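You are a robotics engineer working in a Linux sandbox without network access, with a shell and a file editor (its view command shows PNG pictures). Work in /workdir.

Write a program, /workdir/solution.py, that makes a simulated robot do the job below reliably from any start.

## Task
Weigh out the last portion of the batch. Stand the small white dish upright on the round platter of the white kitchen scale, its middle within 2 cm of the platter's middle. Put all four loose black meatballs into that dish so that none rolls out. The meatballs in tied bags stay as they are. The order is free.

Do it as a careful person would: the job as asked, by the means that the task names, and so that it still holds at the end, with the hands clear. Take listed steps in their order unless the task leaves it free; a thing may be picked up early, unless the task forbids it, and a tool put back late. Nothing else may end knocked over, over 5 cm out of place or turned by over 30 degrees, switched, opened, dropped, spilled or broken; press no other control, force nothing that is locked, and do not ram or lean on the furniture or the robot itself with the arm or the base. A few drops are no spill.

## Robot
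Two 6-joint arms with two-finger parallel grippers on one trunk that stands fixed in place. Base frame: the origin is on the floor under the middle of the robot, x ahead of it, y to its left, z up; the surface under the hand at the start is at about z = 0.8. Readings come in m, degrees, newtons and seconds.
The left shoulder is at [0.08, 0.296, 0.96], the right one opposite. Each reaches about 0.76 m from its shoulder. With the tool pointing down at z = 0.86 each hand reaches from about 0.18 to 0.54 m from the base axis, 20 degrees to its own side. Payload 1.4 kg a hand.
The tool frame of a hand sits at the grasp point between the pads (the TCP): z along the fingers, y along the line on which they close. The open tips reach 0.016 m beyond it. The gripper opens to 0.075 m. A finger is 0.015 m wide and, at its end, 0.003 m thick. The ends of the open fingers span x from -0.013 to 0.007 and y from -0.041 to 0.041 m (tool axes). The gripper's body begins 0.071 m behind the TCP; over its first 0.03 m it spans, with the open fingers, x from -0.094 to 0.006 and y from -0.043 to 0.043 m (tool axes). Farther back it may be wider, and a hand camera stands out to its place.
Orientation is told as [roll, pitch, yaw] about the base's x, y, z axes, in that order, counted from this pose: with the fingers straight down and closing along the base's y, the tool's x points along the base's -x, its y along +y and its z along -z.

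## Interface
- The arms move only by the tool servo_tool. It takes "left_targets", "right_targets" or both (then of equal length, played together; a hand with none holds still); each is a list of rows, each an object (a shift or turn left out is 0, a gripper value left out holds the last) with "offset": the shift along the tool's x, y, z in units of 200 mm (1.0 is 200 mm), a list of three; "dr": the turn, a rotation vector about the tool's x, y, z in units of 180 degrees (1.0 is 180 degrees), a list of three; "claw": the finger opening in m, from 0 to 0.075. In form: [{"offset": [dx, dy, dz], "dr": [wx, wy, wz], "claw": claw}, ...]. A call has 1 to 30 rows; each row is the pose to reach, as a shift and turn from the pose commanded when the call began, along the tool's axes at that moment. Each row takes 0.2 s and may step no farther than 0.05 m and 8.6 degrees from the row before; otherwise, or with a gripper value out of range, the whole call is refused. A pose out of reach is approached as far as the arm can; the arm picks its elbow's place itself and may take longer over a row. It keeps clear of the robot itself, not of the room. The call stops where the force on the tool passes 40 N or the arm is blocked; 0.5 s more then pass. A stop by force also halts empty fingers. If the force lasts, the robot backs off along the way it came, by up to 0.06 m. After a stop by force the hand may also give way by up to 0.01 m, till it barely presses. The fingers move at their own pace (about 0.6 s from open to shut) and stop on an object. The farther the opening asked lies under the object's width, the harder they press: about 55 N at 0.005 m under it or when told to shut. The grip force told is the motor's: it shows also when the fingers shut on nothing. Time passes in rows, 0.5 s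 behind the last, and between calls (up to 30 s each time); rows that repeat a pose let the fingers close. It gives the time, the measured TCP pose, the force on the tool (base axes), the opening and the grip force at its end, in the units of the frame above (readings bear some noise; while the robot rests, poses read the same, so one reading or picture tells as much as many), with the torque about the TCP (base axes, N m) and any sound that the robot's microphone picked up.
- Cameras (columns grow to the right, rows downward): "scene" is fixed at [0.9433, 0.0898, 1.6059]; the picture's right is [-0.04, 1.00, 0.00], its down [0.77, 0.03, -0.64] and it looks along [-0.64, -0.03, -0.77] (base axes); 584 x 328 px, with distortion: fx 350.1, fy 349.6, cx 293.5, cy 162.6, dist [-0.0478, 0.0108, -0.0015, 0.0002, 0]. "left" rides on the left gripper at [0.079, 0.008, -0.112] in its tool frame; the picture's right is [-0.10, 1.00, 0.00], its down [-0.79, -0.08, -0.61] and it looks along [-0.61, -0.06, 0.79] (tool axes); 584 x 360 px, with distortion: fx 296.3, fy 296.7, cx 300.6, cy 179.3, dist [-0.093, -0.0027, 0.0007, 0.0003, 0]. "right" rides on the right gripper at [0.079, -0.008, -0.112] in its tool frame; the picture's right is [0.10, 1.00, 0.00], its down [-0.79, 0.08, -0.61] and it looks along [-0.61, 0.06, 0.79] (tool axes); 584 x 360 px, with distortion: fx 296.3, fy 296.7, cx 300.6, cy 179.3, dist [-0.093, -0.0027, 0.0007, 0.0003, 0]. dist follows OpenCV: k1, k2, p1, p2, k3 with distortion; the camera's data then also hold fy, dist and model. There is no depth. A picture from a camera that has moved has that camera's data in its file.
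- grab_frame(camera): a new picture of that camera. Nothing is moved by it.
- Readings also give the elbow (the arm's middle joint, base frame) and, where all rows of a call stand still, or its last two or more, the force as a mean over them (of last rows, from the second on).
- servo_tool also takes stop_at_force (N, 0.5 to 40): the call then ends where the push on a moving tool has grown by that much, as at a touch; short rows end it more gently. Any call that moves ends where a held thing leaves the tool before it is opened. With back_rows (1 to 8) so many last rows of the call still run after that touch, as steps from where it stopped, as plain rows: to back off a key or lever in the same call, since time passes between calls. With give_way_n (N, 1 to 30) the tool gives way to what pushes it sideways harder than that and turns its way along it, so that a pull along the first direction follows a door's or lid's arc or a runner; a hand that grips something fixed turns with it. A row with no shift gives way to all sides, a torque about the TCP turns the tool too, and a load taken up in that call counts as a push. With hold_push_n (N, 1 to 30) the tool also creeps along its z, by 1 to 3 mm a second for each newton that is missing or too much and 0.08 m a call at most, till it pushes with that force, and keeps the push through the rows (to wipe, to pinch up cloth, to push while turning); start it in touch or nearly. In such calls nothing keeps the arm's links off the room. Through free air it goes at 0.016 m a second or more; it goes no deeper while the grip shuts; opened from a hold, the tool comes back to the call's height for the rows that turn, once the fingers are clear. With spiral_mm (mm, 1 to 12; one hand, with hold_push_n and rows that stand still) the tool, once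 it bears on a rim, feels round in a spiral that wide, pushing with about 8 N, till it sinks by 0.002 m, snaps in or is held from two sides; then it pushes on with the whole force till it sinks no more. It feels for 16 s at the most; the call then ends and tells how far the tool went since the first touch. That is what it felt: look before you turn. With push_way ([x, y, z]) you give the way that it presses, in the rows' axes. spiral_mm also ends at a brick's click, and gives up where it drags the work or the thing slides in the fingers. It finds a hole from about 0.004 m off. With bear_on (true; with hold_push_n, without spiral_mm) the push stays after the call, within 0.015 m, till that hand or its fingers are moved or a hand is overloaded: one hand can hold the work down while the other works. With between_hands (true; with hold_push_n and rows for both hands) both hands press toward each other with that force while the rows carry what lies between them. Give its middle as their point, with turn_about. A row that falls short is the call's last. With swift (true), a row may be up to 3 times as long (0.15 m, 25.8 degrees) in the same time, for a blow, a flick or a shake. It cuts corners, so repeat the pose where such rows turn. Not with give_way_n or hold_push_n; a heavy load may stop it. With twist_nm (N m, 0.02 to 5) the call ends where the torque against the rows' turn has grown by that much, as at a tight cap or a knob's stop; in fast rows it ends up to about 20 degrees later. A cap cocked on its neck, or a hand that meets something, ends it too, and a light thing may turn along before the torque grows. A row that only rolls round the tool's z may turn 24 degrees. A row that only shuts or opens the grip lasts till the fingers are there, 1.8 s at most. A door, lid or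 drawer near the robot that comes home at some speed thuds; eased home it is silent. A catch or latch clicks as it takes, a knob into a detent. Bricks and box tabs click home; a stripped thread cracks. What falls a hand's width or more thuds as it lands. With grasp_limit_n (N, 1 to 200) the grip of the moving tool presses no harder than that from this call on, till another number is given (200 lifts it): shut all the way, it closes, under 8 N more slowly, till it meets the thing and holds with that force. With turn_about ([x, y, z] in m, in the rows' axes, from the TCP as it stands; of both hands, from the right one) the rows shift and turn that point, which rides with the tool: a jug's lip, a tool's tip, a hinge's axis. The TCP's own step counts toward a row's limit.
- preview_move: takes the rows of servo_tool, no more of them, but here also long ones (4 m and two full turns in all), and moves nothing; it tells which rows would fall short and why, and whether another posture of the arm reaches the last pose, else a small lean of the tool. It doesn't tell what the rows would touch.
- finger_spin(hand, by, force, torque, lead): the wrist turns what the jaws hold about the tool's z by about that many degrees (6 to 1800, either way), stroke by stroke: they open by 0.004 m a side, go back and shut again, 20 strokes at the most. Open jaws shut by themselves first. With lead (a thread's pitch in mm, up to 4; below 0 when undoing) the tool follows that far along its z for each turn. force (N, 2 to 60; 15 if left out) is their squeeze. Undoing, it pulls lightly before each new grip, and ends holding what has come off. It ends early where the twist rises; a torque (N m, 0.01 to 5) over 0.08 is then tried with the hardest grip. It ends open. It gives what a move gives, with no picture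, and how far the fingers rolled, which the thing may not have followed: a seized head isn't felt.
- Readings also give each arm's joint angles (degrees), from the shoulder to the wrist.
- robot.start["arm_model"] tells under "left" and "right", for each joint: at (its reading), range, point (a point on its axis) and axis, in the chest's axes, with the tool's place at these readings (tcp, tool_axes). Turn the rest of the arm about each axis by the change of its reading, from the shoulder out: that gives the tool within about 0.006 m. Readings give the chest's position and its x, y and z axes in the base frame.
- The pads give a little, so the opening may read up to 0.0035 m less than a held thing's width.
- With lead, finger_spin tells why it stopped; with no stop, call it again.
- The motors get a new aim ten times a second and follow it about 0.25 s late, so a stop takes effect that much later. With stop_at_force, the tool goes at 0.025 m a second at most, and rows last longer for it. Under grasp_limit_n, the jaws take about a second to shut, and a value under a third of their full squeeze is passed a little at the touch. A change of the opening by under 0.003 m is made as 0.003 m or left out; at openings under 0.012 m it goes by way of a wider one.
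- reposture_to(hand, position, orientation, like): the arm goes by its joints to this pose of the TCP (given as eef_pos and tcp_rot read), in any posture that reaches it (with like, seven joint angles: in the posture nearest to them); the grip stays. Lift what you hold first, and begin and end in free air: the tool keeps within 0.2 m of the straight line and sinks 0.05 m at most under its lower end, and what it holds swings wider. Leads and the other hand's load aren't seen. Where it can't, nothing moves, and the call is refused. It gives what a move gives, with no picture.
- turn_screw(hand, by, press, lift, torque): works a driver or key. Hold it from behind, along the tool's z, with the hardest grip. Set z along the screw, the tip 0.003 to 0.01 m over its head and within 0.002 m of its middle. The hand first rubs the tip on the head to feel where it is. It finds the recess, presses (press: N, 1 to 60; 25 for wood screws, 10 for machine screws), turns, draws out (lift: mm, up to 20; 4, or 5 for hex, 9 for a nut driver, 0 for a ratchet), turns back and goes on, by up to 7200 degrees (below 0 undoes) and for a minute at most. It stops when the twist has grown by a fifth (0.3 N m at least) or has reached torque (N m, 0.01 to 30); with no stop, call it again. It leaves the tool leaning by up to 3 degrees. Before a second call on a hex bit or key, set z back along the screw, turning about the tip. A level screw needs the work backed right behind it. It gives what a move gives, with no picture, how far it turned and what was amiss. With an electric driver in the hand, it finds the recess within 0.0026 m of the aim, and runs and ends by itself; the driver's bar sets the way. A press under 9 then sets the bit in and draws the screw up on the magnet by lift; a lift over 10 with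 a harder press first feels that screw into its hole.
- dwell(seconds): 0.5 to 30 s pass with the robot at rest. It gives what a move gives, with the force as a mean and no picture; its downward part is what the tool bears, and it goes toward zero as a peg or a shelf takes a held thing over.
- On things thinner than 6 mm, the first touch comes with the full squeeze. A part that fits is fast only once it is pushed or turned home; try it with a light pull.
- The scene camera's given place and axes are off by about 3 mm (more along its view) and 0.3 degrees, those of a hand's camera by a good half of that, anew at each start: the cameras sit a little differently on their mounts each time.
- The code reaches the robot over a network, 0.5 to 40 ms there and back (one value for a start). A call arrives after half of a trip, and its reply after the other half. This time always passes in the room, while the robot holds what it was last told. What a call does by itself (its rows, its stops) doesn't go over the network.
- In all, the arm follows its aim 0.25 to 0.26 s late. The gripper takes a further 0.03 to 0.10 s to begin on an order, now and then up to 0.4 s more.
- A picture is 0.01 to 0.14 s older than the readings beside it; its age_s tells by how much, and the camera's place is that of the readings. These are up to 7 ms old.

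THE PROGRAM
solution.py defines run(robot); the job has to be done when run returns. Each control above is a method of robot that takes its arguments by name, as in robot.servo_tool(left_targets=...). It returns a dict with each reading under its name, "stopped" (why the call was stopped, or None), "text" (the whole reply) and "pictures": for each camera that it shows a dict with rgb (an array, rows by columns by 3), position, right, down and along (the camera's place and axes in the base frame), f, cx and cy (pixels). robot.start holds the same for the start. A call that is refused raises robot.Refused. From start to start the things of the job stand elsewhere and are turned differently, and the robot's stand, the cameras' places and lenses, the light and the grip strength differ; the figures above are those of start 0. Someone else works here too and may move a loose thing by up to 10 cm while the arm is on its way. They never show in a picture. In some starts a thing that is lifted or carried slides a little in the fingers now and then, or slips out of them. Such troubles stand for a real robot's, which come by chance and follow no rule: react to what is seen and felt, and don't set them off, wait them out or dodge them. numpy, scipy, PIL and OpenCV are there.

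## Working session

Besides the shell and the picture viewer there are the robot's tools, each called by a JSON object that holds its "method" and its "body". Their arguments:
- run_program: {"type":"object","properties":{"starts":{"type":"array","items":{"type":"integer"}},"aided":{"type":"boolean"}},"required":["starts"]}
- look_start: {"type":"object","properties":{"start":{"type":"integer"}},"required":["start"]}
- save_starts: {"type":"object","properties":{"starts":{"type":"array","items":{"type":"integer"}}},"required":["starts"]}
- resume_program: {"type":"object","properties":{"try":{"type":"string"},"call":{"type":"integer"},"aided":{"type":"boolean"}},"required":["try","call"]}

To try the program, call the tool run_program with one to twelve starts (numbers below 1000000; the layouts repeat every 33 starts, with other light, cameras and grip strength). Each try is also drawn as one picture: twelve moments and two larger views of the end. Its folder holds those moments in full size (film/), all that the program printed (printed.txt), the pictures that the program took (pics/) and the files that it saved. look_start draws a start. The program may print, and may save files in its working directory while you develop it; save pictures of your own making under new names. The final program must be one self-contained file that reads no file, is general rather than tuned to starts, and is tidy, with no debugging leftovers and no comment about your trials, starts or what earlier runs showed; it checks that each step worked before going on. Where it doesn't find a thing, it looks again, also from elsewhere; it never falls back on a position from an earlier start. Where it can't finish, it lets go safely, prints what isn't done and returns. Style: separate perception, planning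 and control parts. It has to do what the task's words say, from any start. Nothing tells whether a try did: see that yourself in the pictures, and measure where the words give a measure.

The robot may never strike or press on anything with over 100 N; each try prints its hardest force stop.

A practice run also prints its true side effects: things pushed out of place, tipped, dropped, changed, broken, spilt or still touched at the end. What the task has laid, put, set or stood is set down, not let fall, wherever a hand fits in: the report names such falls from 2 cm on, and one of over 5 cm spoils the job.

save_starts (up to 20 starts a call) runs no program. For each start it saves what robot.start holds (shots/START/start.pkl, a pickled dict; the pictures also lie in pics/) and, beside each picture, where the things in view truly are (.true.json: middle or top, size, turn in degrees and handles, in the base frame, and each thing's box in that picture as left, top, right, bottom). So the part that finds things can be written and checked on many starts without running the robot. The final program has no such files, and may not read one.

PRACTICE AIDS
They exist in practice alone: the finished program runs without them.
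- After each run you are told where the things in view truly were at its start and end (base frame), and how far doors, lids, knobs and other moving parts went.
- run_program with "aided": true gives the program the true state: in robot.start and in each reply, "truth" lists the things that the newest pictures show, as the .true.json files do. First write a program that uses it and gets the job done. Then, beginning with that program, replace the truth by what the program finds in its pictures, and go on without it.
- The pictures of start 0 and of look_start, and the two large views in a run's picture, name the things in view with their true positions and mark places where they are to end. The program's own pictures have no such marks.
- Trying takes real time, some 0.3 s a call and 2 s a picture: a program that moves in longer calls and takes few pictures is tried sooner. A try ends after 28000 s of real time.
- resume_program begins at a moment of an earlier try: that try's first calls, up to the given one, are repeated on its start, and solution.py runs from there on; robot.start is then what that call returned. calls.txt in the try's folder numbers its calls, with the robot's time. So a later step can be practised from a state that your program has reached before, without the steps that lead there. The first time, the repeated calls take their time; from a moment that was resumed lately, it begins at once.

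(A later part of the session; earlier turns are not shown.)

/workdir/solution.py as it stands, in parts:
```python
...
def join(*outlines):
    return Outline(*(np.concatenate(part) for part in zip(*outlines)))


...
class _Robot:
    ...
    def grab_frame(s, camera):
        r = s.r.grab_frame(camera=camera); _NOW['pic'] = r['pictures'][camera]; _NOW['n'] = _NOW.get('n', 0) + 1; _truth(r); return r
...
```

```bash
cd /workdir/dev && cat src/c_eyes.py; cat debug_tail.py; cat show.py; cat t_box.py; cat mini.py
```

```text
def resting_spots(estimate, place):
    """A grid of the centres that a ball can have in the tray, or elsewhere on the table."""
    spots = ground_grid(TABLE + BALL_RADIUS).reshape(-1, 3)
    from_rim = box_distance(to_local(estimate['tray'], spots), TRAY_OPENING)
    if place == 'tray':
        return spots[from_rim < -0.018] + TRAY_FLOOR * UP
    on_scale = to_local(estimate['scale'], spots)
    spots[box_distance(on_scale - [SCALE_OFFSET, 0, 0], SCALE_BOX) < -0.005, 2] += SCALE_HEIGHT
    spots[np.linalg.norm(on_scale[:, :2], axis=1) < PLATTER_RADIUS, 2] = TABLE + PLATTER_HEIGHT + BALL_RADIUS
    return spots[(from_rim > 0.005) & (np.linalg.norm((spots - estimate['dish'][:3])[:, :2], axis=1) > 0.036)]


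def ball_outlines(camera, centres, radius, count=20):
    return centres[:, None] + radius * ring(count) @ np.swapaxes(camera.facing(centres), 1, 2)


def share_in_sight(estimate, camera, centres):
    return estimate.in_sight(camera, ball_outlines(camera, centres, BALL_RADIUS)).mean(1)


def ball_scores(estimate, camera, spots):
    """How much of a sharp outline of a ball's size each spot has, less what is light within it."""
    outlines = ball_outlines(camera, spots, BALL_RADIUS)
    visible = estimate.in_sight(camera, outlines)
    centres = camera.project(spots)[:, None]
    spokes = camera.project(outlines) - centres
    ways, gradient, votes = unit(spokes), camera.gradient(1.0), 0
    for share in np.linspace(0.8, 1.2, 7):
        slopes = sample(gradient, centres + share * spokes)
        outward = (slopes * ways).sum(-1) - np.abs(slopes[..., 0] * ways[..., 1] - slopes[..., 1] * ways[..., 0])
        votes = np.maximum(votes, np.tanh(outward / 0.07) * (1 - 5 * (share - 1) ** 2))
    core = np.median(sample(camera.light, centres + 0.4 * spokes), axis=1, keepdims=True)
    light = np.clip((sample(camera.light, centres + 0.7 * spokes) - core - 0.25) / 0.3, 0, 1)
    return ((votes - 1.5 * light) * visible).sum(1) / np.maximum(visible.sum(1), 14)


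def find_balls(estimate, camera, spots, least):
    """The centres of the balls at these spots that score at least that much, the clearest first."""
    spots = spots[estimate.in_sight(camera, spots)]
    cores = np.median(sample(camera.light, camera.project(ball_outlines(camera, spots, 0.5 * BALL_RADIUS, 8))), axis=1)
    spots = spots[cores < np.percentile(camera.light, 90) - 0.65]
    scores, found = ball_scores(estimate, camera, spots), []
    while scores.max(initial=0) > least:
        distances = np.linalg.norm(spots - spots[scores.argmax()], axis=1)
        weights = np.maximum(scores - 0.85 * scores.max(), 0) * (distances < 0.006)
        found.append((weights @ spots / weights.sum(), scores.max()))
        scores = scores * (distances > 1.5 * BALL_RADIUS)
    return found


def find_balls_in_dish(estimate, camera, most):
    """The centres, in the dish's frame, of at most so many balls that best cover what is dark inside the dish."""
    dish, grid = estimate['dish'], ground_grid(0.0, ((-0.05, 0.051),) * 2).reshape(-1, 3)
    radii = np.linalg.norm(grid, axis=1)
    mouth = to_base(dish, grid[radii < DISH_RADIUS - 0.004] + DISH_HEIGHT * UP)
    mouth = mouth[camera.sees(mouth)]
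    around = to_base(dish, grid[np.abs(radii - DISH_RADIUS) < 0.003] + DISH_HEIGHT * UP)
    white = np.percentile(sample(camera.light, camera.project(around)), 70)
    dark = np.clip((white - 0.6 - sample(camera.light, camera.project(mouth))) / 0.15, -1, 1)
    spots = grid[radii < 0.0255] + (DISH_FLOOR + BALL_RADIUS) * UP
    rays, offsets = unit(mouth - camera.position), to_base(dish, spots) - camera.position
    covers = (offsets ** 2).sum(1)[:, None] - (offsets @ rays.T) ** 2 < (0.95 * BALL_RADIUS) ** 2
    apart = np.linalg.norm(spots[:, None] - spots, axis=-1) > 1.7 * BALL_RADIUS
    price = 0.25 * np.pi * (BALL_RADIUS / GRID_STEP) ** 2

    def with_best_added(chosen):
        gains = covers @ (dark * ~covers[chosen].any(0)) * apart[chosen].all(0)
        return chosen + [gains.argmax()] if gains.max() > price and len(chosen) < most else chosen

    trials = []
    for first in np.flatnonzero(covers @ dark > price)[::5] if most > 0 else ():
        chosen = [first]
        for _ in range(BALL_COUNT - 1):
            chosen = with_best_added(chosen)
        for _ in range(2 * BALL_COUNT):
            chosen = with_best_added(chosen[1:])
        trials.append(chosen)
    return spots[max(trials, key=lambda chosen: dark @ covers[chosen].any(0) - price * len(chosen), default=[])]


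def cover_hand(view, tcp, axes, opening):
    """Leave the gripper out of its own camera's picture."""
    body = np.array([(x, y, z) for x in (-0.094, 0.0065) for y in (-0.055, 0.055) for z in (-0.064, -0.09)])
    for levels in (FINGER[:3, 0], FINGER[2:, 0]):
        for finger in finger_points(opening, levels):
            view.cover(finger.reshape(-1, 3) @ axes.T + tcp, 5)
    view.cover(body @ axes.T + tcp, 5)


class Eyes:
    """Takes pictures and keeps the estimate up to date with them."""

    FITS = {'scale': 0.45, 'tray': 0.36, 'dish': 0.45, 'ball': 0.33}
    CLEAR_BALL = 0.48

    def __init__(self, robot, arm, other_arm):
        self.robot, self.arm, self.other_arm = robot, arm, other_arm
        self.estimate = Estimate(arm.kinematics)
        view, (tcp, tool) = View(robot.start['pictures']['left']), arm.kinematics.forward(arm.joints)
        self.mount = (view.position - tcp) @ tool, tool.T @ view.axes

    def take(self, camera, hidden):
        """A new picture in which the robot is covered, and with it these points of the tool frame."""
        picture = self.robot.grab_frame(camera=camera)['pictures'][camera]
        if camera == 'scene':
            view = View(picture)
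            self.estimate.loosen('scene', Estimate.DRIFT['scene'])
            for part in (arm_parts(self.estimate.arm(), self.arm.joints, self.arm.opening)
                         + arm_parts(self.other_arm.kinematics, self.other_arm.joints, FULLY_OPEN)):
                self.estimate.camera(view).cover(part, 3)
            return view
        view = View(picture, self.arm.joints).placed(*self.mount)
        self.estimate.loosen('arm', Estimate.DRIFT['arm'])
        if self.arm.opening > FULLY_OPEN - 0.0005:
            fitted, fits = self.estimate.fitted(view, ['fingers'])
            if fits.get('fingers', 0) > 0.7:
                self.estimate = fitted
        tcp, axes = self.estimate.arm().forward(view.joints)
        cover_hand(self.estimate.camera(view), tcp, axes, self.arm.opening)
        self.estimate.camera(view).cover(hidden @ axes.T + tcp, 8)
        return view

    def track(self, view):
        """Correct the estimate by the things that fit the picture; give those and the ones that don't fit."""
        names, missed = sorted(self.estimate.known), set()
        while names:
            fitted, fits = self.estimate.fitted(view, names)
            worst = min(fits, key=lambda name: fits[name] - self.FITS[name], default=None)
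            if worst is None or fits[worst] >= self.FITS[worst]:
                self.estimate = fitted
                return set(fits), missed
            names.remove(worst)
            missed.add(worst)
        return set(), missed

    def search(self, view, name):
        """Look for a thing all over the table, and forget it if it isn't found."""
        camera = self.estimate.camera(view)
        self.estimate.known.discard(name)
        if name != 'dish':
            score, pose = search_outline(camera, name, range(-180, 180, 4) if name == 'scale' else range(-90, 90, 3))
        elif 'scale' in self.estimate.known:
            def from_scale(grid):
                return box_distance(to_local(self.estimate['scale'], grid) - [SCALE_OFFSET, 0, 0], SCALE_BOX)
            score, pose = max(search_dish(camera, TABLE, lambda grid: from_scale(grid) > 0.02),
                              search_dish(camera, TABLE + PLATTER_HEIGHT, lambda grid: from_scale(grid) < 0),
                              key=lambda pair: pair[0])
        else:
            return
        if score > {'scale': 0.45, 'tray': 0.33, 'dish': 0.65}[name]:
            self.estimate.place(name, pose)

    def look(self, camera, search=False, hidden=NO_POINTS):
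        """Take a picture and learn from it. With search, things that are unknown or have moved are sought."""
        view = self.take(camera, hidden)
        self.estimate.loosen('dish', Estimate.DRIFT['dish'])
        before = copy.deepcopy(self.estimate)
        seen, missed = self.track(view)
        wanted = [name for name in ('scale', 'tray', 'dish')
                  if name not in self.estimate.known or (name in missed and camera == 'scene')]
        if search and wanted:
            self.estimate = before
            for name in wanted:
                self.search(view, name)
            seen, missed = self.track(view)
            self.estimate.known -= missed & set(wanted)
        return Sight(self.estimate.camera(view), seen, missed)

    def balls(self, sights, place):
        """The centres of the balls at that place that any of these sights shows."""
        spots, balls = resting_spots(self.estimate, place), []
        for sight in sights:
            for centre, _ in find_balls(self.estimate, sight.camera, spots, self.CLEAR_BALL):
                if all(np.linalg.norm(centre - other) > 1.5 * BALL_RADIUS for other in balls):
                    balls.append(centre)
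        return balls

    def balls_in_dish(self, sight, most):
        return find_balls_in_dish(self.estimate, sight.camera, most)


Sight = namedtuple('Sight', 'camera seen missed')



# ---- practice-only logging
import pickle as _pk, time as _time, traceback as _tb
np.set_printoptions(precision=1, suppress=True, linewidth=200)
_LOG, _PICS, _NOW = [], [], {'t': 0, 'truth': {}}
def _say(*a): _LOG.append('%6.1f ' % _NOW['t'] + ' '.join(str(x) for x in a))
def _truth(r):
    if 'truth' in r:
        T = {}
        for t in r['truth']: T.setdefault(t['name'], []).append(t)
        _NOW['truth'] = T
def _wrap(cls, name, after=None, before=None):
    f = getattr(cls, name)
    def g(self, *a, **k):
        if before: before(self, *a, **k)
        r = f(self, *a, **k)
        if after: after(self, r, *a, **k)
        return r
    setattr(cls, name, g)
def _sent(self, r, rows, **o):
    _NOW['t'] = r['time']; _NOW['n'] = _NOW.get('n', 0) + 1
    extra = [l for l in r['text'].split('\n') if l and not l.startswith(('time', 'left_', 'right_', 'chest', 'left joints allow', 'right joints allow', 'truth'))]
    if extra or r['stopped']: _say('TEXT', r['stopped'], str(extra)[:400])
    if 'claw' in rows[0]: _say('  claw %.3f -> %.4f grip %s' % (rows[0]['claw'], self.opening, r[self.hand + '_grip_force']))
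    _NOW['F'] = r[self.hand + '_contact_force']
def _moved(self, r, path, *a, **k):
    _say('  move', self.hand, self.kinematics.forward(self.joints)[0] * 1e3, 'miss', (self.kinematics.forward(self.joints)[0] - self.kinematics.forward(path[-1])[0]) * 1e3, 'F', _NOW['F'], 'open %.4f' % self.opening, 'sag', self.aim - self.joints)
def _landed(self, r, thing, grip):
    _say('  LANDED', (self.tool()[0] - thing - grip.offset) * 1e3, 'ang %.1f' % angle_between(self.tool()[1], grip.axes), 'F', _NOW['F'])
def _indish(self, r, sight, *a):
    _say('  in dish', np.round(r[:, :2] * 1e3).astype(int).tolist())
    for P in _PICS[-2:]:
        if P['free'] is sight.camera.free: P['balls'] += list(to_base(self.estimate['dish'], r))
def _prelook(self, camera, **k):
    _NOW['pre'] = self.estimate.arm().forward(self.arm.joints); _NOW['st'] = self.estimate.state.copy(); _NOW['fits'] = []
def _looked(self, sight, camera, **k):
    E = self.estimate; p, R = E.arm().forward(self.arm.joints); p0, R0 = _NOW['pre']
    th = ' '.join('%s%s' % (n[0], np.round((E[n][:3] - _NOW['st'][E.ROWS[n]][:3]) * 1e3, 1).tolist()) for n in ('dish', 'ball') if n in sight.seen)
    _say('LOOK #%d' % (len(_PICS)), camera, 'arm', (p - p0) * 1e3, '%.1fdeg' % np.degrees(np.linalg.norm(rotvec_of(R @ R0.T))), th, ' / '.join(' '.join('%s%.2f' % (n[0], x) for n, x in f.items()) for f in _NOW['fits'] if f), 'MISSED %s' % sight.missed if sight.missed else '')
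    _PICS.append(dict(camera=camera, picture=_NOW['pic'], q=self.arm.joints.copy(), opening=self.arm.opening, free=sight.camera.free, mount=self.mount, state=E.state.copy(), cov=E.cov.copy(), known=set(E.known), t=_NOW['t'], truth=_NOW['truth'], balls=[], step=_NOW.get('step')))
def _balls(self, r, sights, place, *a):
    _say('  balls', place, [np.round(b * 1e3).astype(int).tolist() for b in r])
    for P in _PICS[-2:]: P['balls'] += list(r)
def _planned(name):
    def f(self, g, thing, *a):
        p = np.asarray(thing)[:3] + g.offset
        room = min(self.obstacles.room((p + k * g.retreat)[None], g.axes[None], hand_points(g.opening))[0] for k in (0, .15, .35, .65))
        if name == 'serve_ball': _say('  spot', (g.offset + g.axes @ a[1]) * 1e3, 'held', a[1] * 1e3)
        _say('  plan', name, 'at', np.asarray(thing)[:3] * 1e3, 'off', g.offset * 1e3, 'tilt %.0f lean %.0f open %.0f room %.1f' % (np.degrees(np.arccos(-g.axes[2, 2])), np.degrees(np.arcsin(g.axes[2, 1])), g.opening * 1e3, room * 1e3), 'q', self.kinematics.inverse(p, g.axes)[0].round())
    return f
_wrap(Arm, 'send', _sent); _wrap(Arm, 'follow', _moved); _wrap(Job, 'land', _landed); _wrap(Eyes, 'balls_in_dish', _indish)
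_wrap(Eyes, 'look', _looked, _prelook); _wrap(Eyes, 'balls', _balls)
_wrap(Estimate, 'fitted', lambda s, r, *a: _NOW.setdefault('fits', []).append(r[1]))
for _n in ('take_ball', 'serve_ball', 'take_dish', 'set_dish'): _wrap(Planner, _n, _planned(_n))
for _n in ('survey', 'take_dish', 'stand_dish', 'take_ball', 'serve_ball', 'recover', 'put_back', 'lower_load'):
    _wrap(Job, _n, None, lambda s, *a, _n=_n, **k: (_NOW.update(step=_n), _say('==', _n, 'call', _NOW.get('n', 0))))
_wrap(Job, 'measure_dish_in_hand', lambda s, r: _say('  in hand', s.load.origin * 1e3, 'up', s.load.upright * 100, 'tilt', s.estimate['dish'][3:5], 'foot', s.estimate['dish'][:3] * 1e3))
_init = Setback.__init__
def _setback(self, *a):
    _init(self, *a)
    if 'pose is out of reach' not in a[0]: _say('SETBACK', *a)
Setback.__init__ = _setback
_run = run
class _Robot:
    def __init__(s, robot): s.r = robot
    def __getattr__(s, n): return getattr(s.r, n)
    def grab_frame(s, camera):
        r = s.r.grab_frame(camera=camera); _NOW['pic'] = r['pictures'][camera]; _NOW['n'] = _NOW.get('n', 0) + 1; _truth(r); return r
def run(robot):
    t = _time.time()
    try:
        _run(_Robot(robot))
    except BaseException:
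        _say(_tb.format_exc()); raise
    finally:
        _say('real %.0f s, cpu %.0f s' % (_time.time() - t, _time.process_time()))
        open('dbg.txt', 'w').write('\n'.join(_LOG) + '\n')
        for P in _PICS: P['picture'] = dict(P['picture'], rgb=cv2.imencode('.png', P['picture']['rgb'])[1]); P['free'] = cv2.imencode('.png', P['free'])[1]
        _pk.dump(({k: v for k, v in robot.start.items() if k != 'pictures'}, _PICS), open('pics.pkl', 'wb'))
import sys,glob
from common import *
exec(source('abc'))
def read(run):
    d=glob.glob(f'/workdir/runs/{run}*')[0]; st,P=pickle.load(open(d+'/pics.pkl','rb'))
    for p in P: p['picture']['rgb']=cv2.imdecode(p['picture']['rgb'],1); p['free']=cv2.imdecode(p['free'],0)
    return st,P
def restore(st,p):
    E=Estimate(Kinematics(st,'left')); E.state=p['state'].copy(); E.cov=p['cov'].copy(); E.known=set(p['known'])
    v=View(p['picture'],p['q'] if p['camera']=='left' else None); v.free=p['free']
    if p['camera']=='left':
        t,A=E.kinematics.forward(p['q']); v=v.placed(*p.get('mount',((v.position-t)@A,A.T@v.axes)))
    return E,v
if __name__=='__main__':
    st,P=read(sys.argv[1]); ims=[]; raw='raw' in sys.argv
    for i in [int(a) for a in sys.argv[2:] if a.lstrip('-').isdigit()]:
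        p=P[i]; E,v=restore(st,p); im=p['picture']['rgb'].copy() if raw or not E.known else overlay(p['picture']['rgb'],E,v,sorted(E.known),1,extra=p['balls'])
        cv2.putText(im,f"{i} {p['step']}",(3,im.shape[0]-6),0,.5,(255,255,0),1); ims.append(im)
    save('a.png',grid(ims,3 if len(ims)>4 else 2))
from show import *
import itertools
from scipy.spatial.transform import Rotation as Ro
C=np.array(list(itertools.product((-.5,.5),repeat=3)))
def cands(b):
    out=[]; t=np.radians(b['tilt']); s=np.array(b['size'])*1e3; ez=(b['foot_top_z'][1]-b['foot_top_z'][0])*1e3
    for az in np.radians(np.arange(0,180,3)):
        R0=Ro.from_rotvec(t*np.array([np.cos(az),np.sin(az),0])).as_matrix()
        y0=np.arctan2(R0[1,0],R0[0,0]); R=Ro.from_rotvec([0,0,np.radians(b['yaw'])-y0]).as_matrix()@R0
        e=np.abs(R[2])@s
        if abs(e-ez)<1.1:
            d=np.degrees(np.arctan2(R[1,2],R[0,2])); out.append((abs((d+45+90)%180-90),R))
    out.sort(key=lambda p:p[0]); return [R for d,R in out if d<out[0][0]+25] if b['tilt']>6 else [R for d,R in out]
def measure(T):
    D=T['dip dish'][0]; Rd=Ro.from_rotvec([0,0,np.radians(D['yaw'])]).as_matrix(); s=''
    for b in sorted(T['black meatball'],key=lambda b:b['size']):
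        d=np.subtract(b['centre'],D['centre'])*1e3
        if np.linalg.norm(d)>40: continue
        P=[((C*np.array(b['size'])*1e3)@R.T+d)@Rd for R in cands(b)]
        bx=[(np.abs(p[:,:2]).max(0)-[42.5,41.5]).max() for p in P]; rr=[np.linalg.norm(p[:,:2],axis=1).max() for p in P]
        s+=' | box %+.1f..%+.1f rad %.1f..%.1f'%(min(bx),max(bx),min(rr),max(rr)) if P else ' | ?'
    return s
if __name__=='__main__':
  for run in sys.argv[1:]:
    st,P=read(run); T=[p for p in P if p['camera']=='scene' and 'dip dish' in p['truth']][-1]['truth']; print('%-12s'%run,measure(T))
import numpy as np
from scipy.spatial.transform import Rotation as Ro
def tool(r): return Ro.from_euler('xyz', r['left_tcp_rot'], degrees=True).as_matrix() @ np.diag([-1., 1, -1])
def shift(robot, r, d, step=0.008):
    d = np.array(d, float); n = int(np.linalg.norm(d) / step) + 1; v = d @ tool(r) / 0.2
    return robot.servo_tool(left_targets=[{'offset': (v * min(i + 1, n) / n).tolist()} for i in range(n + 1)])
def claw(robot, c): return robot.servo_tool(left_targets=[{'claw': c}] * 2)
def goto(robot, r, p, step=0.006):
    for k in range(2): r = shift(robot, r, np.array(p) / 1000 - r['left_eef_pos'], step)
    return r
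def balls(robot):
    T = robot.grab_frame(camera='scene')['truth']; D = [t for t in T if t['name'] == 'dip dish'][0]
    c, s = np.cos(np.radians(D['yaw'])), np.sin(np.radians(D['yaw'])); out = 'dish %s %+.0f ' % (D['centre'][:2], D['yaw'])
    for b in sorted([t for t in T if t['name'] == 'black meatball'], key=lambda t: t['size']):
        d = np.subtract(b['centre'], D['centre']) * 1e3; l = (c * d[0] + s * d[1], -s * d[0] + c * d[1])
        out += '(%+3.0f %+3.0f %+2.0f r%4.1f t%2d y%+4.0f)' % (l[0], l[1], d[2], np.hypot(*l), b['tilt'], (b['yaw'] - D['yaw'] + 180) % 360 - 180)
    print(out)
```

```bash
cd /workdir/dev && sed -i "s#    d=glob.glob(f'/workdir/runs/{run}\*')\[0\]; st,P#    import os\n    d=f'/workdir/runs/{run}' if os.path.isdir(f'/workdir/runs/{run}') else glob.glob(f'/workdir/runs/{run}*')[0]; st,P#" show.py && head -8 show.py && python3 t_box.py 010_start7 010_start25 033_start1 033_start2 033_start4 033_start5 033_start6 033_start9 033_start10 033_start11 033_start13 033_start14; cat x_axes.py
```

```text
import sys,glob
from common import *
exec(source('abc'))
def read(run):
    import os
    d=f'/workdir/runs/{run}' if os.path.isdir(f'/workdir/runs/{run}') else glob.glob(f'/workdir/runs/{run}*')[0]; st,P=pickle.load(open(d+'/pics.pkl','rb'))
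    for p in P: p['picture']['rgb']=cv2.imdecode(p['picture']['rgb'],1); p['free']=cv2.imdecode(p['free'],0)
    return st,P
010_start7    | box -6.0..-6.0 rad 40.4..40.4 | box -1.6..-1.1 rad 42.9..43.0 | box -8.4..-7.2 rad 34.5..35.4 | box -7.2..-7.2 rad 36.7..37.1
010_start25   | box +1.0..+1.8 rad 43.4..44.1 | box -4.5..-4.5 rad 38.9..38.9 | box +0.3..+0.5 rad 42.8..43.0 | box -6.0..-6.0 rad 36.8..36.8
033_start1    | box -2.1..-2.1 rad 39.6..39.6 | box -8.1..-8.1 rad 33.4..33.4 | box -9.4..-7.7 rad 42.0..42.6 | box -2.8..+0.1 rad 40.7..42.7
033_start2    | box -2.8..-2.8 rad 38.9..38.9 | box -3.0..-2.7 rad 39.9..40.1 | box -10.2..-9.4 rad 35.8..36.7 | box -2.2..-1.1 rad 41.8..42.5
033_start4    | box -6.2..-6.2 rad 37.6..37.6 | box -3.4..-0.9 rad 40.5..41.8 | box -7.8..-6.2 rad 36.4..37.4 | box -2.7..-2.4 rad 40.7..40.8
033_start5    | box -4.4..-4.4 rad 39.1..39.1 | box -3.6..-3.6 rad 39.4..39.4 | box -5.1..-4.8 rad 38.3..38.6 | box -8.1..-8.1 rad 36.4..36.4
033_start6    | box -5.1..-3.8 rad 36.7..37.7 | box -4.1..-2.8 rad 39.2..41.6 | box -2.6..-0.5 rad 41.5..43.6 | box -3.7..-0.9 rad 39.2..41.8
033_start9    | box -5.0..-2.1 rad 36.9..39.6 | box -4.1..-1.3 rad 39.9..42.0 | box -14.5..-14.5 rad 32.4..32.4 | box +0.7..+1.3 rad 43.3..44.6
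033_start10   | box -3.9..-3.9 rad 38.6..38.6 | box -5.4..-4.8 rad 38.0..38.7 | box -6.3..-6.3 rad 38.1..38.1 | box -3.4..-2.3 rad 41.2..41.6
033_start11   | box -3.9..-3.5 rad 38.7..39.2 | box -3.6..-3.6 rad 38.3..38.3 | box -8.7..-8.7 rad 34.8..34.8 | box -7.4..-6.1 rad 38.2..38.8
033_start13   | box -5.1..-4.3 rad 38.1..38.8 | box -8.5..-8.3 rad 33.0..33.2 | box -8.0..-7.3 rad 37.5..38.1 | box -5.2..-3.1 rad 38.9..41.3
033_start14   | box -4.2..-3.4 rad 37.6..38.5 | box -8.0..-8.0 rad 34.7..34.7 | box -8.9..-8.2 rad 36.8..37.5 | box -5.9..-5.9 rad 38.1..38.1

def serving_spots(served):
    yaw = _NOW['yaw']
    spots = 0.0215 * np.array([turn_about(2, yaw + 90 * k)[:, 0] for k in range(4)]) + (DISH_FLOOR + BALL_RADIUS) * UP
    gaps = np.linalg.norm(spots[:, None] - served, axis=-1)
    lifts = np.sqrt(np.maximum((2 * BALL_RADIUS) ** 2 - gaps ** 2, 0)).max(1, initial=0)
    return spots, lifts, 3000 * np.maximum(0.022 - gaps, 0).sum(1)
_t0 = _truth
def _truth(r):
    _t0(r)
    if 'dip dish' in _NOW['truth']: _NOW['yaw'] = _NOW['truth']['dip dish'][0]['yaw']
```

```bash
cd /workdir/runs && for s in 1 2 4 5 6 9 10 11 13 14; do echo "== $s"; grep -h "claw 0.000" 033_start$s/dbg.txt | awk '{printf "%s/%s  ", $5,$7}'; echo; cat 033_start$s/printed.txt; done; ls 033_start5; head -50 033_start5/calls.txt
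```

```text
== 1
0.0043/30.3  0.0218/6.5  0.0250/3.8  0.0205/7.2  0.0203/7.6  
Done: the dish stands on the platter with all the meatballs.
== 2
0.0040/29.2  0.0032/29.3  0.0216/3.8  0.0240/7.1  0.0220/3.2  0.0216/6.6  
Setback: stopped in row 5 (left hand): the held thing left the tool; the commanded pose is now the measured one.
Done: the dish stands on the platter with all the meatballs.
== 4
0.0044/29.3  0.0202/5.2  0.0213/4.3  0.0243/3.6  0.0199/5.1  
Done: the dish stands on the platter with all the meatballs.
== 5
0.0037/31.1  0.0242/5.4  0.0187/16.3  0.0205/6.0  0.0221/4.8  
Setback: a pose is out of reach.
Done: the dish stands on the platter with all the meatballs.
== 6
0.0039/30.2  0.0187/5.7  0.0226/6.3  0.0195/6.3  0.0179/11.7  0.0211/4.8  
Setback: no meatball is in the fingers.
Done: the dish stands on the platter with all the meatballs.
== 9
0.0034/27.9  0.0229/3.4  0.0253/3.5  0.0199/9.2  0.0221/5.5  
Setback: a pose is out of reach.
Done: the dish stands on the platter with all the meatballs.
== 10
0.0045/29.7  0.0213/6.5  0.0213/5.6  0.0255/3.1  0.0204/6.2  
Done: the dish stands on the platter with all the meatballs.
== 11
0.0036/30.5  0.0202/6.0  0.0212/4.9  0.0191/7.9  0.0230/8.1  
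Setback: a pose is out of reach.
Done: the dish stands on the platter with all the meatballs.
== 13
0.0036/29.9  0.0235/6.9  0.0205/6.5  0.0211/7.3  0.0204/6.5  
Done: the dish stands on the platter with all the meatballs.
== 14
0.0043/30.4  0.0235/8.8  0.0199/9.8  0.0204/5.2  0.0197/6.3  
Done: the dish stands on the platter with all the meatballs.
calls.txt
dbg.txt
film
film.png
pics
pics.pkl
printed.txt
solution.py
1 2.8 s servo_tool
2 4.8 s servo_tool
3 4.8 s grab_frame
4 6.5 s grab_frame
5 8.8 s servo_tool
6 11.0 s servo_tool
7 11.0 s grab_frame
8 12.4 s servo_tool
9 14.4 s servo_tool
10 14.4 s grab_frame
11 15.9 s servo_tool
12 17.0 s servo_tool
13 19.3 s servo_tool
14 20.8 s servo_tool
15 20.8 s grab_frame
16 25.6 s servo_tool
17 25.6 s grab_frame
18 27.1 s servo_tool
19 28.2 s servo_tool
20 29.1 s servo_tool
21 30.2 s servo_tool
22 31.4 s servo_tool
23 32.5 s servo_tool
24 33.7 s servo_tool
25 37.0 s servo_tool
26 38.4 s servo_tool
27 38.4 s grab_frame
28 38.8 s grab_frame
29 44.3 s servo_tool
30 47.4 s servo_tool
31 47.4 s grab_frame
32 51.7 s servo_tool
33 52.6 s servo_tool
34 54.7 s servo_tool
35 54.8 s grab_frame
36 56.6 s servo_tool
37 57.8 s servo_tool
38 59.3 s servo_tool
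39 61.5 s servo_tool
40 65.8 s servo_tool
41 65.8 s grab_frame
42 67.9 s servo_tool
43 67.9 s grab_frame
44 69.4 s servo_tool
45 70.5 s servo_tool
46 72.3 s servo_tool
47 74.4 s servo_tool
48 77.4 s servo_tool
49 78.7 s servo_tool
50 78.8 s grab_frame
```

```bash
cd /workdir/runs && cut -c1-210 033_start5/dbg.txt | sed -n 28,140p
```

```text
  25.6   in hand [-2.7 31.8 44.2] up [  0.8  13.6 -99.1] tilt [ 2.4 -2.5] foot [506.6 -16.6 854.4]
  25.6   plan set_dish at [516.9 -30.7 838.1] off [-30.2  22.3  39.5] tilt 8 lean 8 open 20 room 22.0 q [ 40.  60.  38.  76.  90. -82.]
  27.1   move left [473.2   2.2 897.1] miss [-1.2 -1.2 -3.4] F [6.0, -6.2, 1.1] open 0.0036 sag [-0.2 -1.1  0.6 -0.9  0.  -0.1]
  28.2   move left [478.2   0.3 885.8] miss [-2.   1.   0.3] F [-4.8, 3.5, -1.2] open 0.0036 sag [-0.2 -0.  -1.  -0.3  0.1 -0.1]
  29.1   move left [480.5  -0.4 883.2] miss [-0.4  0.7 -0.4] F [-5.7, 5.3, -1.4] open 0.0035 sag [-0.1  0.3 -1.7  0.1  0.1  0. ]
  30.2   move left [485.8  -4.9 879. ] miss [ 1.7 -1.6  3.5] F [-5.5, 1.7, -0.4] open 0.0035 sag [-0.1 -1.   1.5 -1.5  0.1 -0.1]
  31.4   move left [487.9  -5.5 877. ] miss [ 3.8 -2.1  1.6] F [0.3, 0.2, -1.2] open 0.0035 sag [-0.  -0.1 -0.1  0.5  0.1 -0.2]
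  31.4   LANDED [ 3.8 -2.1  1.8] ang 0.8 F [0.3, 0.2, -1.2]
  32.5   claw 0.020 -> 0.0194 grip 0.0
  32.5 == recover call 23
  33.7   move left [487.8  -5.9 893.6] miss [-0.1 -1.1 -3.8] F [3.9, -2.1, -0.9] open 0.0194 sag [-0.  -0.  -0.8  0.8  0.2  0. ]
  33.7 == survey call 24
  37.0   move left [ 349.9  162.7 1024.2] miss [ 0.3 -0.5  1.7] F [2.6, -1.8, 3.0] open 0.0194 sag [-0.1  0.1  0.2 -0.1  0.1  0.3]
  38.4   claw 0.075 -> 0.0746 grip 0.1
  38.4 LOOK #6 scene arm [0.1 0.1 0. ] 0.0deg d[-1.9, -2.0, 0.0] d0.88 s0.79 t0.72 
  38.4 LOOK #7 left arm [ 1.1 -1.   3.1] 0.7deg d[-1.0, -0.9, -0.0] f0.68 / d0.84 s0.84 t0.87 
  38.4   balls tray [[640, 275, 814], [626, 163, 814], [599, 219, 814], [591, 278, 814]]
  38.4   in dish []
  38.4 == take_ball call 28
  38.4   plan take_ball at [625.6 163.  814.5] off [-2.6  6.1  6.4] tilt 33 lean 6 open 44 room 3.5 q [  9.  69.  36.  57.  62. -61.]
  44.3   claw 0.044 -> 0.0448 grip 0.1
  47.4   move left [600.4 207.3 878. ] miss [-1.6  2.3 -2. ] F [-5.2, -0.9, -0.2] open 0.0448 sag [ 0.2 -0.1 -0.  -0.4 -0.   0.1]
  47.4 LOOK #8 left arm [-0.4 -0.8 -0.9] 0.6deg d[-0.9, -0.7, -0.1] b[1.5, 2.5, -0.2] b0.93 d0.84 s0.81 t0.61 
  47.4   plan take_ball at [627.1 165.5 814.3] off [-2.5  5.4  8. ] tilt 36 lean 6 open 38 room 5.4 q [  8.  67.  40.  54.  59. -61.]
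  51.7   claw 0.038 -> 0.0388 grip 0.1
  52.6   move left [601.5 212.2 876.8] miss [-0.7  0.3 -5.4] F [5.6, 0.1, -0.2] open 0.0388 sag [ 0.  -0.9  0.5 -0.4 -0.5  0.3]
  54.7   move left [613.2 187.3 851.3] miss [-0.4 -1.   5. ] F [-5.4, 2.0, -0.7] open 0.0388 sag [ 0.1  0.7 -1.2  0.6  0.1  0.1]
  54.7 LOOK #9 left arm [0.5 1.5 0.4] 0.2deg d[-0.3, 0.1, -0.0] b[0.2, -0.1, 0.2] b0.91 d0.66 s0.59 t0.49 
  56.6   move left [619.8 173.7 826.5] miss [ 0.7 -0.6 -0.7] F [-7.9, 1.1, 0.9] open 0.0388 sag [ 0.1 -1.2  2.  -1.5  0.2  0.3]
  57.8   move left [622.7 169.4 820.5] miss [ 1.2 -0.1  0.4] F [-8.5, 1.0, 0.8] open 0.0388 sag [ 0.1 -0.5  0.8 -0.3  0.1  0.2]
  57.8   LANDED [ 1.2 -0.1  0.5] ang 0.4 F [-8.5, 1.0, 0.8]
  59.3   claw 0.000 -> 0.0242 grip 5.4
  61.5   move left [622.1 170.5 878.9] miss [-1.7  1.2  3. ] F [-2.6, -0.7, -1.5] open 0.0242 sag [ 0.2  0.6 -0.8  0.2 -0.1  0.2]
  61.5 == serve_ball call 39
  61.5   spot [ 17.2 -12.9  27.1] held [ 1.3 -0.  10.3]
  61.5   plan serve_ball at [517.  -36.5 838.1] off [11.7 -8.9 34.9] tilt 48 lean 0 open 32 room 3.9 q [36. 43. 81. 11. 88.  0.]
  65.8   move left [503.  -26.1 916.9] miss [ 0.6 -0.1 -0.8] F [6.0, -2.2, 0.5] open 0.0242 sag [ 0.1 -0.1 -0.1  0.3  0.4  0.2]
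  65.8 LOOK #10 left arm [-2.2 -0.7 -4.1] 1.2deg d[0.8, -0.1, 0.2] d0.93 
  67.9   move left [517.2 -32.8 887.8] miss [-2.5  3.  -2.7] F [-5.6, 3.2, 0.7] open 0.0242 sag [ 0.1  0.2 -0.7 -0.1 -0.2 -0. ]
  67.9 LOOK #11 left arm [-3.2 -0.6  1.4] 0.3deg d[-1.1, -0.3, 0.0] d0.84 
  69.4   move left [526.9 -38.5 877.1] miss [-0.2  0.7 -0.3] F [-3.7, 2.3, -0.4] open 0.0242 sag [ 0.1  0.2 -0.7  0.1 -0.1 -0. ]
  70.5   move left [529.7 -41.7 868.7] miss [-0.9  0.  -0.8] F [-4.5, 2.1, 0.6] open 0.0242 sag [ 0.   0.1 -0.7 -0.  -0.   0.1]
  70.5   LANDED [-1.   0.1 -0.9] ang 1.8 F [-4.5, 2.1, 0.6]
  72.3   claw 0.032 -> 0.0323 grip 0.1
  74.4   move left [516.8 -30.4 913.4] miss [ 4.1 -1.4  4.5] F [4.6, -3.9, -0.4] open 0.0323 sag [ 0.1 -0.   0.2  0.  -0.1  0. ]
  74.4 == survey call 47
  77.4   move left [ 346.9  160.8 1021.2] miss [-0.6  1.5 -1.1] F [2.9, -0.9, 0.0] open 0.0323 sag [ 0.1  0.  -0.3 -0.  -0.1  0.1]
  78.7   claw 0.075 -> 0.0745 grip 0.0
  78.7 LOOK #12 scene arm [0.1 0.  0.1] 0.0deg d[1.4, 0.7, -0.1] d0.70 s0.79 t0.67 
  78.7 LOOK #13 left arm [ 2.2 -0.6  1.1] 0.7deg d[0.3, 0.1, 0.1] d0.79 s0.87 t0.85 
  78.7   balls tray [[639, 274, 814], [598, 218, 814], [590, 277, 814]]
  78.7   in dish [[12, -10]]
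  78.7 == take_ball call 51
  78.7   plan take_ball at [597.8 218.2 814.5] off [-4.6  0.7  7.9] tilt 18 lean 0 open 44 room 7.2 q [ 8. 67. 37. 61. 89.  0.]
  82.2   claw 0.044 -> 0.0434 grip 0.0
  85.2   move left [571.5 222.9 884.5] miss [ 0.4 -0.6  0.7] F [-0.7, -1.2, 1.2] open 0.0434 sag [-0.   0.6 -1.1  0.9  0.  -0.2]
  85.2 LOOK #14 left arm [ 0.4 -1.5 -0.4] 0.4deg b[-0.3, -0.0, -0.0] b1.00 t0.91 
  85.2   plan take_ball at [597.5 218.2 814.5] off [-4.6  0.7  7.9] tilt 18 lean 0 open 44 room 7.2 q [ 8. 66. 39. 60. 89. -0.]
  86.5   move left [571.1 225.2 883.6] miss [ 0.7  0.2 -0.7] F [0.6, -0.2, -0.3] open 0.0434 sag [-0.   0.1 -0.2  0.4  0.   0.1]
  88.4   move left [581.8 224.2 848.9] miss [-0.5  0.9  0.6] F [-5.4, -0.2, 0.7] open 0.0434 sag [ 0.   0.1 -0.   0.  -0.2 -0.1]
  88.4 LOOK #15 left arm [ 0.6  0.3 -0.2] 0.1deg b[0.0, 0.1, -0.0] b1.00 t0.88 
  90.0   move left [586.3 221.7 830.7] miss [-1.1 -0.6 -0.4] F [-5.3, 0.4, 1.1] open 0.0434 sag [-0.1  0.4 -0.8  0.4 -0.1  0.1]
  91.1   move left [589.5 223.1 820.9] miss [-0.6  1.3 -1.6] F [-11.7, 1.5, -0.8] open 0.0434 sag [ 0.1  0.  -0.4  0.1 -0.1 -0. ]
  91.1   LANDED [-0.8  1.3 -1.7] ang 0.7 F [-11.7, 1.5, -0.8]
  94.0   claw 0.000 -> 0.0187 grip 16.3
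  96.1   move left [591.2 222.6 878.1] miss [-0.2 -1.2  2.7] F [4.5, -1.2, 0.1] open 0.0172 sag [ 0.   0.1  0.2 -0.  -0.  -0. ]
  96.1 == serve_ball call 61
  96.1   spot [-17.2  13.1  29.9] held [-1.3 -0.   6.8]
  96.1   plan serve_ball at [518.5 -36.  838.3] off [-20.3  15.4  35.6] tilt 24 lean 0 open 25 room 5.4 q [35. 55. 48. 55. 89. -0.]
 101.8   move left [485.7  -6.3 924.4] miss [ 1.1 -0.9 -5.2] F [2.2, -1.8, -0.6] open 0.0172 sag [ 0.1 -0.6 -0.   0.5  0.3  0.2]
 101.8 LOOK #16 left arm [ 1.   2.2 -1.5] 0.3deg d[-1.2, -0.1, 0.0] d0.89 s0.80 t0.64 
 104.0   move left [489.4 -10.8 899.1] miss [-0.5  2.1  2.7] F [4.9, -2.9, 2.1] open 0.0172 sag [ 0.2 -0.2  0.2 -0.3  0.1  0.1]
 104.0 LOOK #17 left arm [-0.   0.3 -0.1] 0.2deg d[-0.2, -0.7, 0.0] d0.83 s0.82 
 105.4   move left [491.7 -13.8 882.8] miss [-0.9  2.1 -0.7] F [-2.3, 2.1, 0.0] open 0.0172 sag [ 0.3 -0.3  0.1 -0.6  0.2  0.1]
 106.5   move left [495.3 -17.1 874.6] miss [ 0.7  0.1 -0.2] F [-6.8, 5.7, -1.5] open 0.0172 sag [ 0.3 -0.1 -0.3 -0.   0.2  0.2]
 106.5   LANDED [ 0.7  0.1 -0.2] ang 0.7 F [-6.8, 5.7, -1.5]
 108.3   claw 0.025 -> 0.0251 grip 0.1
 110.6   move left [485.2 -12.  921.3] miss [ 0.1 -1.5  2.9] F [5.2, -3.6, 1.2] open 0.0251 sag [ 0.2  0.2 -0.2  0.   0.1  0.1]
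 110.6 == survey call 69
 113.4   move left [ 344.   159.3 1024.5] miss [0.5 0.6 1.2] F [3.5, -2.4, 2.3] open 0.0251 sag [ 0.2  0.3 -0.1  0.2  0.2  0.2]
 114.7   claw 0.075 -> 0.0750 grip 0.2
 114.7 LOOK #18 scene arm [-0.1  0.  -0.1] 0.0deg d[-1.0, 1.0, 0.1] d0.73 s0.79 t0.68 
 114.7 LOOK #19 left arm [-0.8 -1.3  1.6] 0.5deg d[2.4, -0.2, 0.1] f0.55 / d0.76 s0.88 t0.79 
 114.7   balls tray [[639, 274, 814], [590, 277, 814]]
 114.7   in dish [[-12, 10], [12, -10]]
 114.7 == take_ball call 73
 114.7   plan take_ball at [589.9 276.7 814.5] off [-4.3  0.2  8.2] tilt 15 lean 0 open 44 room 5.1 q [ 2. 66. 38. 63. 89.  0.]
 120.2   claw 0.044 -> 0.0450 grip 0.0
 123.2   move left [563.9 279.4 886.1] miss [-1.7  1.   0.8] F [-7.8, 0.0, -0.7] open 0.0450 sag [ 0.1 -0.3  0.9 -1.1 -0.1 -0.2]
 123.2 LOOK #20 left arm [ 0.2 -1.3  0.8] 0.3deg b[0.2, 0.2, 0.0] b1.00 t0.84 
 123.2   plan take_ball at [590.1 276.9 814.5] off [-4.3  0.2  8.2] tilt 15 lean 0 open 44 room 5.1 q [ 2. 65. 39. 63. 89. -0.]
 125.5   move left [567.4 280.6 882.5] miss [ 1.8  0.7 -2. ] F [4.5, -1.2, 0.5] open 0.0450 sag [ 0.1 -0.4  0.4 -0.1 -0.1  0.1]
 127.6   move left [575.3 278.2 849.8] miss [-0.4 -1.3  1.2] F [-2.9, 0.2, 0.4] open 0.0450 sag [-0.   0.   0.1 -0.1  0.1  0.1]
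 127.6 LOOK #21 left arm [ 0.8  1.7 -0.4] 0.2deg b[-0.2, 0.1, -0.0] b1.00 t0.83 
 129.1   move left [578.9 277.1 831.4] miss [-0.6 -0.6 -0.3] F [-1.3, 0.7, 1.9] open 0.0450 sag [-0.   0.3 -0.7  0.4  0.   0. ]
 130.2   move left [581.7 277.9 822.5] miss [-0.2  0.3 -0.5] F [-5.6, 0.1, 0.4] open 0.0450 sag [ 0.   0.4 -1.   0.6  0.  -0. ]
 130.2   LANDED [-0.2  0.3 -0.4] ang 0.5 F [-5.6, 0.1, 0.4]
 132.6   claw 0.000 -> 0.0205 grip 6.0
 134.7   move left [581.5 278.6 876.2] miss [-1.6  1.   0.6] F [1.1, 0.2, -0.5] open 0.0205 sag [ 0.1 -0.1 -0.1 -0.1  0.1  0.1]
 134.7 == serve_ball call 83
 134.7   spot [-12.9 -17.   36.2] held [-0.9 -0.   6.6]
 134.7   plan serve_ball at [518.4 -36.  838.5] off [-16.6 -17.8  41.7] tilt 30 lean -24 open 28 room 4.4 q [ 40.  49.  62.  48. 108.  93.]
 142.3   move left [481.6 -49.4 931.4] miss [-0.3  0.1 -2. ] F [5.2, -4.0, 0.9] open 0.0205 sag [ 0.1  0.  -0.4  0.3  0.2 -0. ]
 142.3 LOOK #22 left arm [-0.7  0.1 -2.1] 0.5deg d[-0.3, 0.4, 0.1] d0.91 s0.55 
 144.5   move left [492.8 -47.1 899.1] miss [-0.7  1.8 -2.2] F [-0.2, -0.9, 0.1] open 0.0205 sag [ 0.1 -0.2 -0.3 -0.1 -0.   0.1]
 144.5 LOOK #23 left arm [-2.  -0.8  0. ] 0.5deg d[-0.9, 0.5, 0.0] d0.85 s0.51 
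 145.9   move left [497.2 -47.  888.7] miss [-1.6  0.5  0.2] F [-4.9, 4.2, -0.2] open 0.0205 sag [-0.  -0.1 -0.1 -0.6 -0.1 -0.1]
 147.0   move left [503.3 -48.2 881.9] miss [ 1.7 -0.8  1.9] F [-3.6, 3.9, -0.2] open 0.0205 sag [ 0.  -0.  -0.1 -0.1 -0.2 -0. ]
 147.0   LANDED [ 1.7 -0.8  2. ] ang 0.6 F [-3.6, 3.9, -0.2]
 148.2   claw 0.029 -> 0.0286 grip 0.1
 150.5   move left [488.4 -46.3 919.2] miss [ 0.8  1.5 -3.5] F [1.8, -0.1, -1.9] open 0.0286 sag [ 0.4 -0.3 -0.3  0.3  0.4  0.4]
 150.5 == survey call 91
 153.5   move left [ 345.5  153.  1026.2] miss [0.9 0.1 2.4] F [3.7, -2.2, 2.4] open 0.0286 sag [-0.1  0.   0.5 -0.2 -0.4 -0.3]
```

```bash
cd /workdir && sed -n 55,62p runs/033_start5/calls.txt && cat > dev/g1.py <<'E'
def run(robot):
    for force in FORCES:
        out = []
        for k in range(6):
            t0 = robot.servo_tool(left_targets=[{'claw': 0.044 - 0.006 * (k % 2)}] * 2)['time']
            r = robot.servo_tool(left_targets=[{'claw': 0.0}] * 2, grasp_limit_n=force)
            s = '%.1fs %.1f/%.1f' % (r['time'] - t0, r['left_opening'] * 1e3, r['left_grip_force'])
            for j in range(2):
                r = robot.dwell(seconds=1.0); s += ' %.1f/%.1f' % (r['left_opening'] * 1e3, r['left_grip_force'])
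            out.append(s)
        print(force, ' | '.join(out))
    robot.servo_tool(left_targets=[{'claw': 0.044}] * 2)
FORCES = (1, 2, 3)
E
cp dev/g1.py solution.py
```

```text
55 86.5 s servo_tool
56 88.4 s servo_tool
57 88.5 s grab_frame
58 90.0 s servo_tool
59 91.1 s servo_tool
60 94.0 s servo_tool
61 96.1 s servo_tool
62 101.8 s servo_tool
```

{"method": "resume_program", "body": {"try": "033_start5", "call": 59}}

```text
start 5: the program ran to its end; ended at 206 s after 73 calls; force stops 0; side effects: meatball broken; picture: runs/034_start5/film.png
truly, at the start (base frame, m): dip dish middle [0.467, 0.264, 0.815], turned -18.0 degrees; scale platter middle [0.515, -0.03, 0.834], turned -90.0 degrees; black meatball middle [0.596, 0.22, 0.814], turned -14.0 degrees; black meatball middle [0.625, 0.165, 0.814], turned -173.0 degrees; black meatball middle [0.589, 0.279, 0.814], turned 145.0 degrees; black meatball middle [0.638, 0.276, 0.815], turned -56.0 degrees; light key middle [0.399, -0.086, 0.828], slid to -0.0 (shut 0.0, open 0.001); tare key middle [0.399, -0.064, 0.828], slid to -0.0 (shut 0.0, open 0.001); power key middle [0.399, -0.042, 0.828], slid to -0.0 (shut 0.0, open 0.001); zip bag of flour middle [0.593, -0.48, 0.828], turned -76.0 degrees; zip bag of flour middle [0.601, -0.486, 0.82], turned -83.0 degrees; zip bag of flour middle [0.609, -0.492, 0.812], turned -93.0 degrees; kitchen scale middle [0.48, -0.03, 0.816], turned -90.0 degrees; zip bag of flour middle [0.617, -0.496, 0.804], turned -86.0 degrees; tied meatball bag middle [0.712, -0.217, 0.839], turned -90.0 degrees; pack of plastic bags middle [0.719, -0.363, 0.811], turned -92.0 degrees
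truly, at the end (base frame, m): dip dish middle [0.515, -0.034, 0.853], turned -127.0 degrees; scale platter middle [0.515, -0.03, 0.834], turned -90.0 degrees; black meatball middle [0.597, 0.22, 0.814], turned -10.0 degrees; black meatball middle [0.529, -0.045, 0.86], turned -138.0 degrees; black meatball middle [0.638, 0.276, 0.814], turned -56.0 degrees; steel tray middle [0.709, 0.23, 0.824], turned -93.0 degrees; kitchen scale middle [0.48, -0.03, 0.816], turned -90.0 degrees; power key middle [0.399, -0.042, 0.828], slid to -0.0 (shut 0.0, open 0.001); tare key middle [0.399, -0.064, 0.828], slid to -0.0 (shut 0.0, open 0.001); open plastic bag middle [0.753, -0.08, 0.833]; vermicelli pack middle [0.944, 0.248, 0.828], turned -87.0 degrees; soy sauce bottle middle [0.924, 0.108, 0.881], turned -65.0 degrees; light key middle [0.399, -0.086, 0.828], slid to -0.0 (shut 0.0, open 0.001); vermicelli pack middle [0.94, 0.345, 0.83], turned -91.0 degrees; zip bag of flour middle [0.593, -0.48, 0.828], turned -76.0 degrees; soy sauce cap middle [0.924, 0.108, 0.96], turned -65.0 degrees
truly, parts that move: light key slides from 0 (shut) to 1 (open) mm: -0 at the start, -0 to -0 on the way, -0 at the end; tare key slides from 0 (shut) to 1 (open) mm: -0 at the start, -0 to -0 on the way, -0 at the end; power key slides from 0 (shut) to 1 (open) mm: -0 at the start, -0 to -0 on the way, -0 at the end
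1 2.2s 24.7/1.4 24.7/1.2 24.7/0.9 | 2.1s 22.4/2.6 22.4/3.4 22.4/3.6 | 2.3s 23.8/1.5 23.8/1.3 23.8/1.9 | 2.2s 20.6/5.8 18.4/4.8 18.7/5.4 | 2.3s 20.2/2.8 20.2/1.9 20.2/2.1 | 2.0s 19.1/4.4 19.1/4.0 19.1/3.8
2 2.4s 19.8/2.1 19.8/2.7 19.8/3.0 | 1.9s 19.0/4.8 19.0/4.2 19.0/4.8 | 2.3s 20.4/2.2 20.4/2.6 20.4/2.3 | 2.2s 20.2/2.1 20.2/2.1 20.2/2.5 | 2.4s 19.8/2.7 19.8/2.7 19.8/3.0 | 2.1s 19.0/4.6 19.0/4.3 19.0/4.2
3 2.5s 19.7/3.3 19.7/2.7 19.7/2.7 | 1.9s 19.6/3.6 19.7/2.9 19.7/3.1 | 2.4s 19.6/3.1 19.6/3.5 19.6/3.1 | 1.9s 19.6/2.7 19.6/3.5 19.6/3.5 | 2.5s 19.6/3.3 19.6/3.3 19.6/2.7 | 1.9s 19.6/3.5 19.6/3.0 19.6/3.1
```

```bash
cd /workdir && cat > dev/g1.py <<'E'
def go(robot, c, **k):
    r = robot.servo_tool(left_targets=[{'claw': c / 1e3}] * 2, **k)
    extra = [l for l in r['text'].split('\n') if l and not l.startswith(('time', 'left_', 'right_', 'chest', 'left joints allow', 'right joints allow', 'truth'))]
    r2 = robot.dwell(seconds=0.5)
    return '%g>%.1f/%.1f,%.1f/%.1f%s' % (c, r['left_opening'] * 1e3, r['left_grip_force'], r2['left_opening'] * 1e3, r2['left_grip_force'], extra or '')
def ball(robot):
    T = robot.grab_frame(camera='left')['truth']
    b = min([t for t in T if t['name'] == 'black meatball'], key=lambda t: abs(t['centre'][1] - 0.22))
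    print({k: v for k, v in b.items() if k not in ('box', 'name')})
def run(robot):
    ball(robot)
    for c in (26, 25, 24, 23, 22, 21.5, 21, 24, 20.5, 24, 20, 24, 19, 24, 18, 24):
        go(robot, 32)
        print(go(robot, c, grasp_limit_n=200))
    go(robot, 32)
    ball(robot)
E
cp dev/g1.py solution.py
```

```text
(no output)
```

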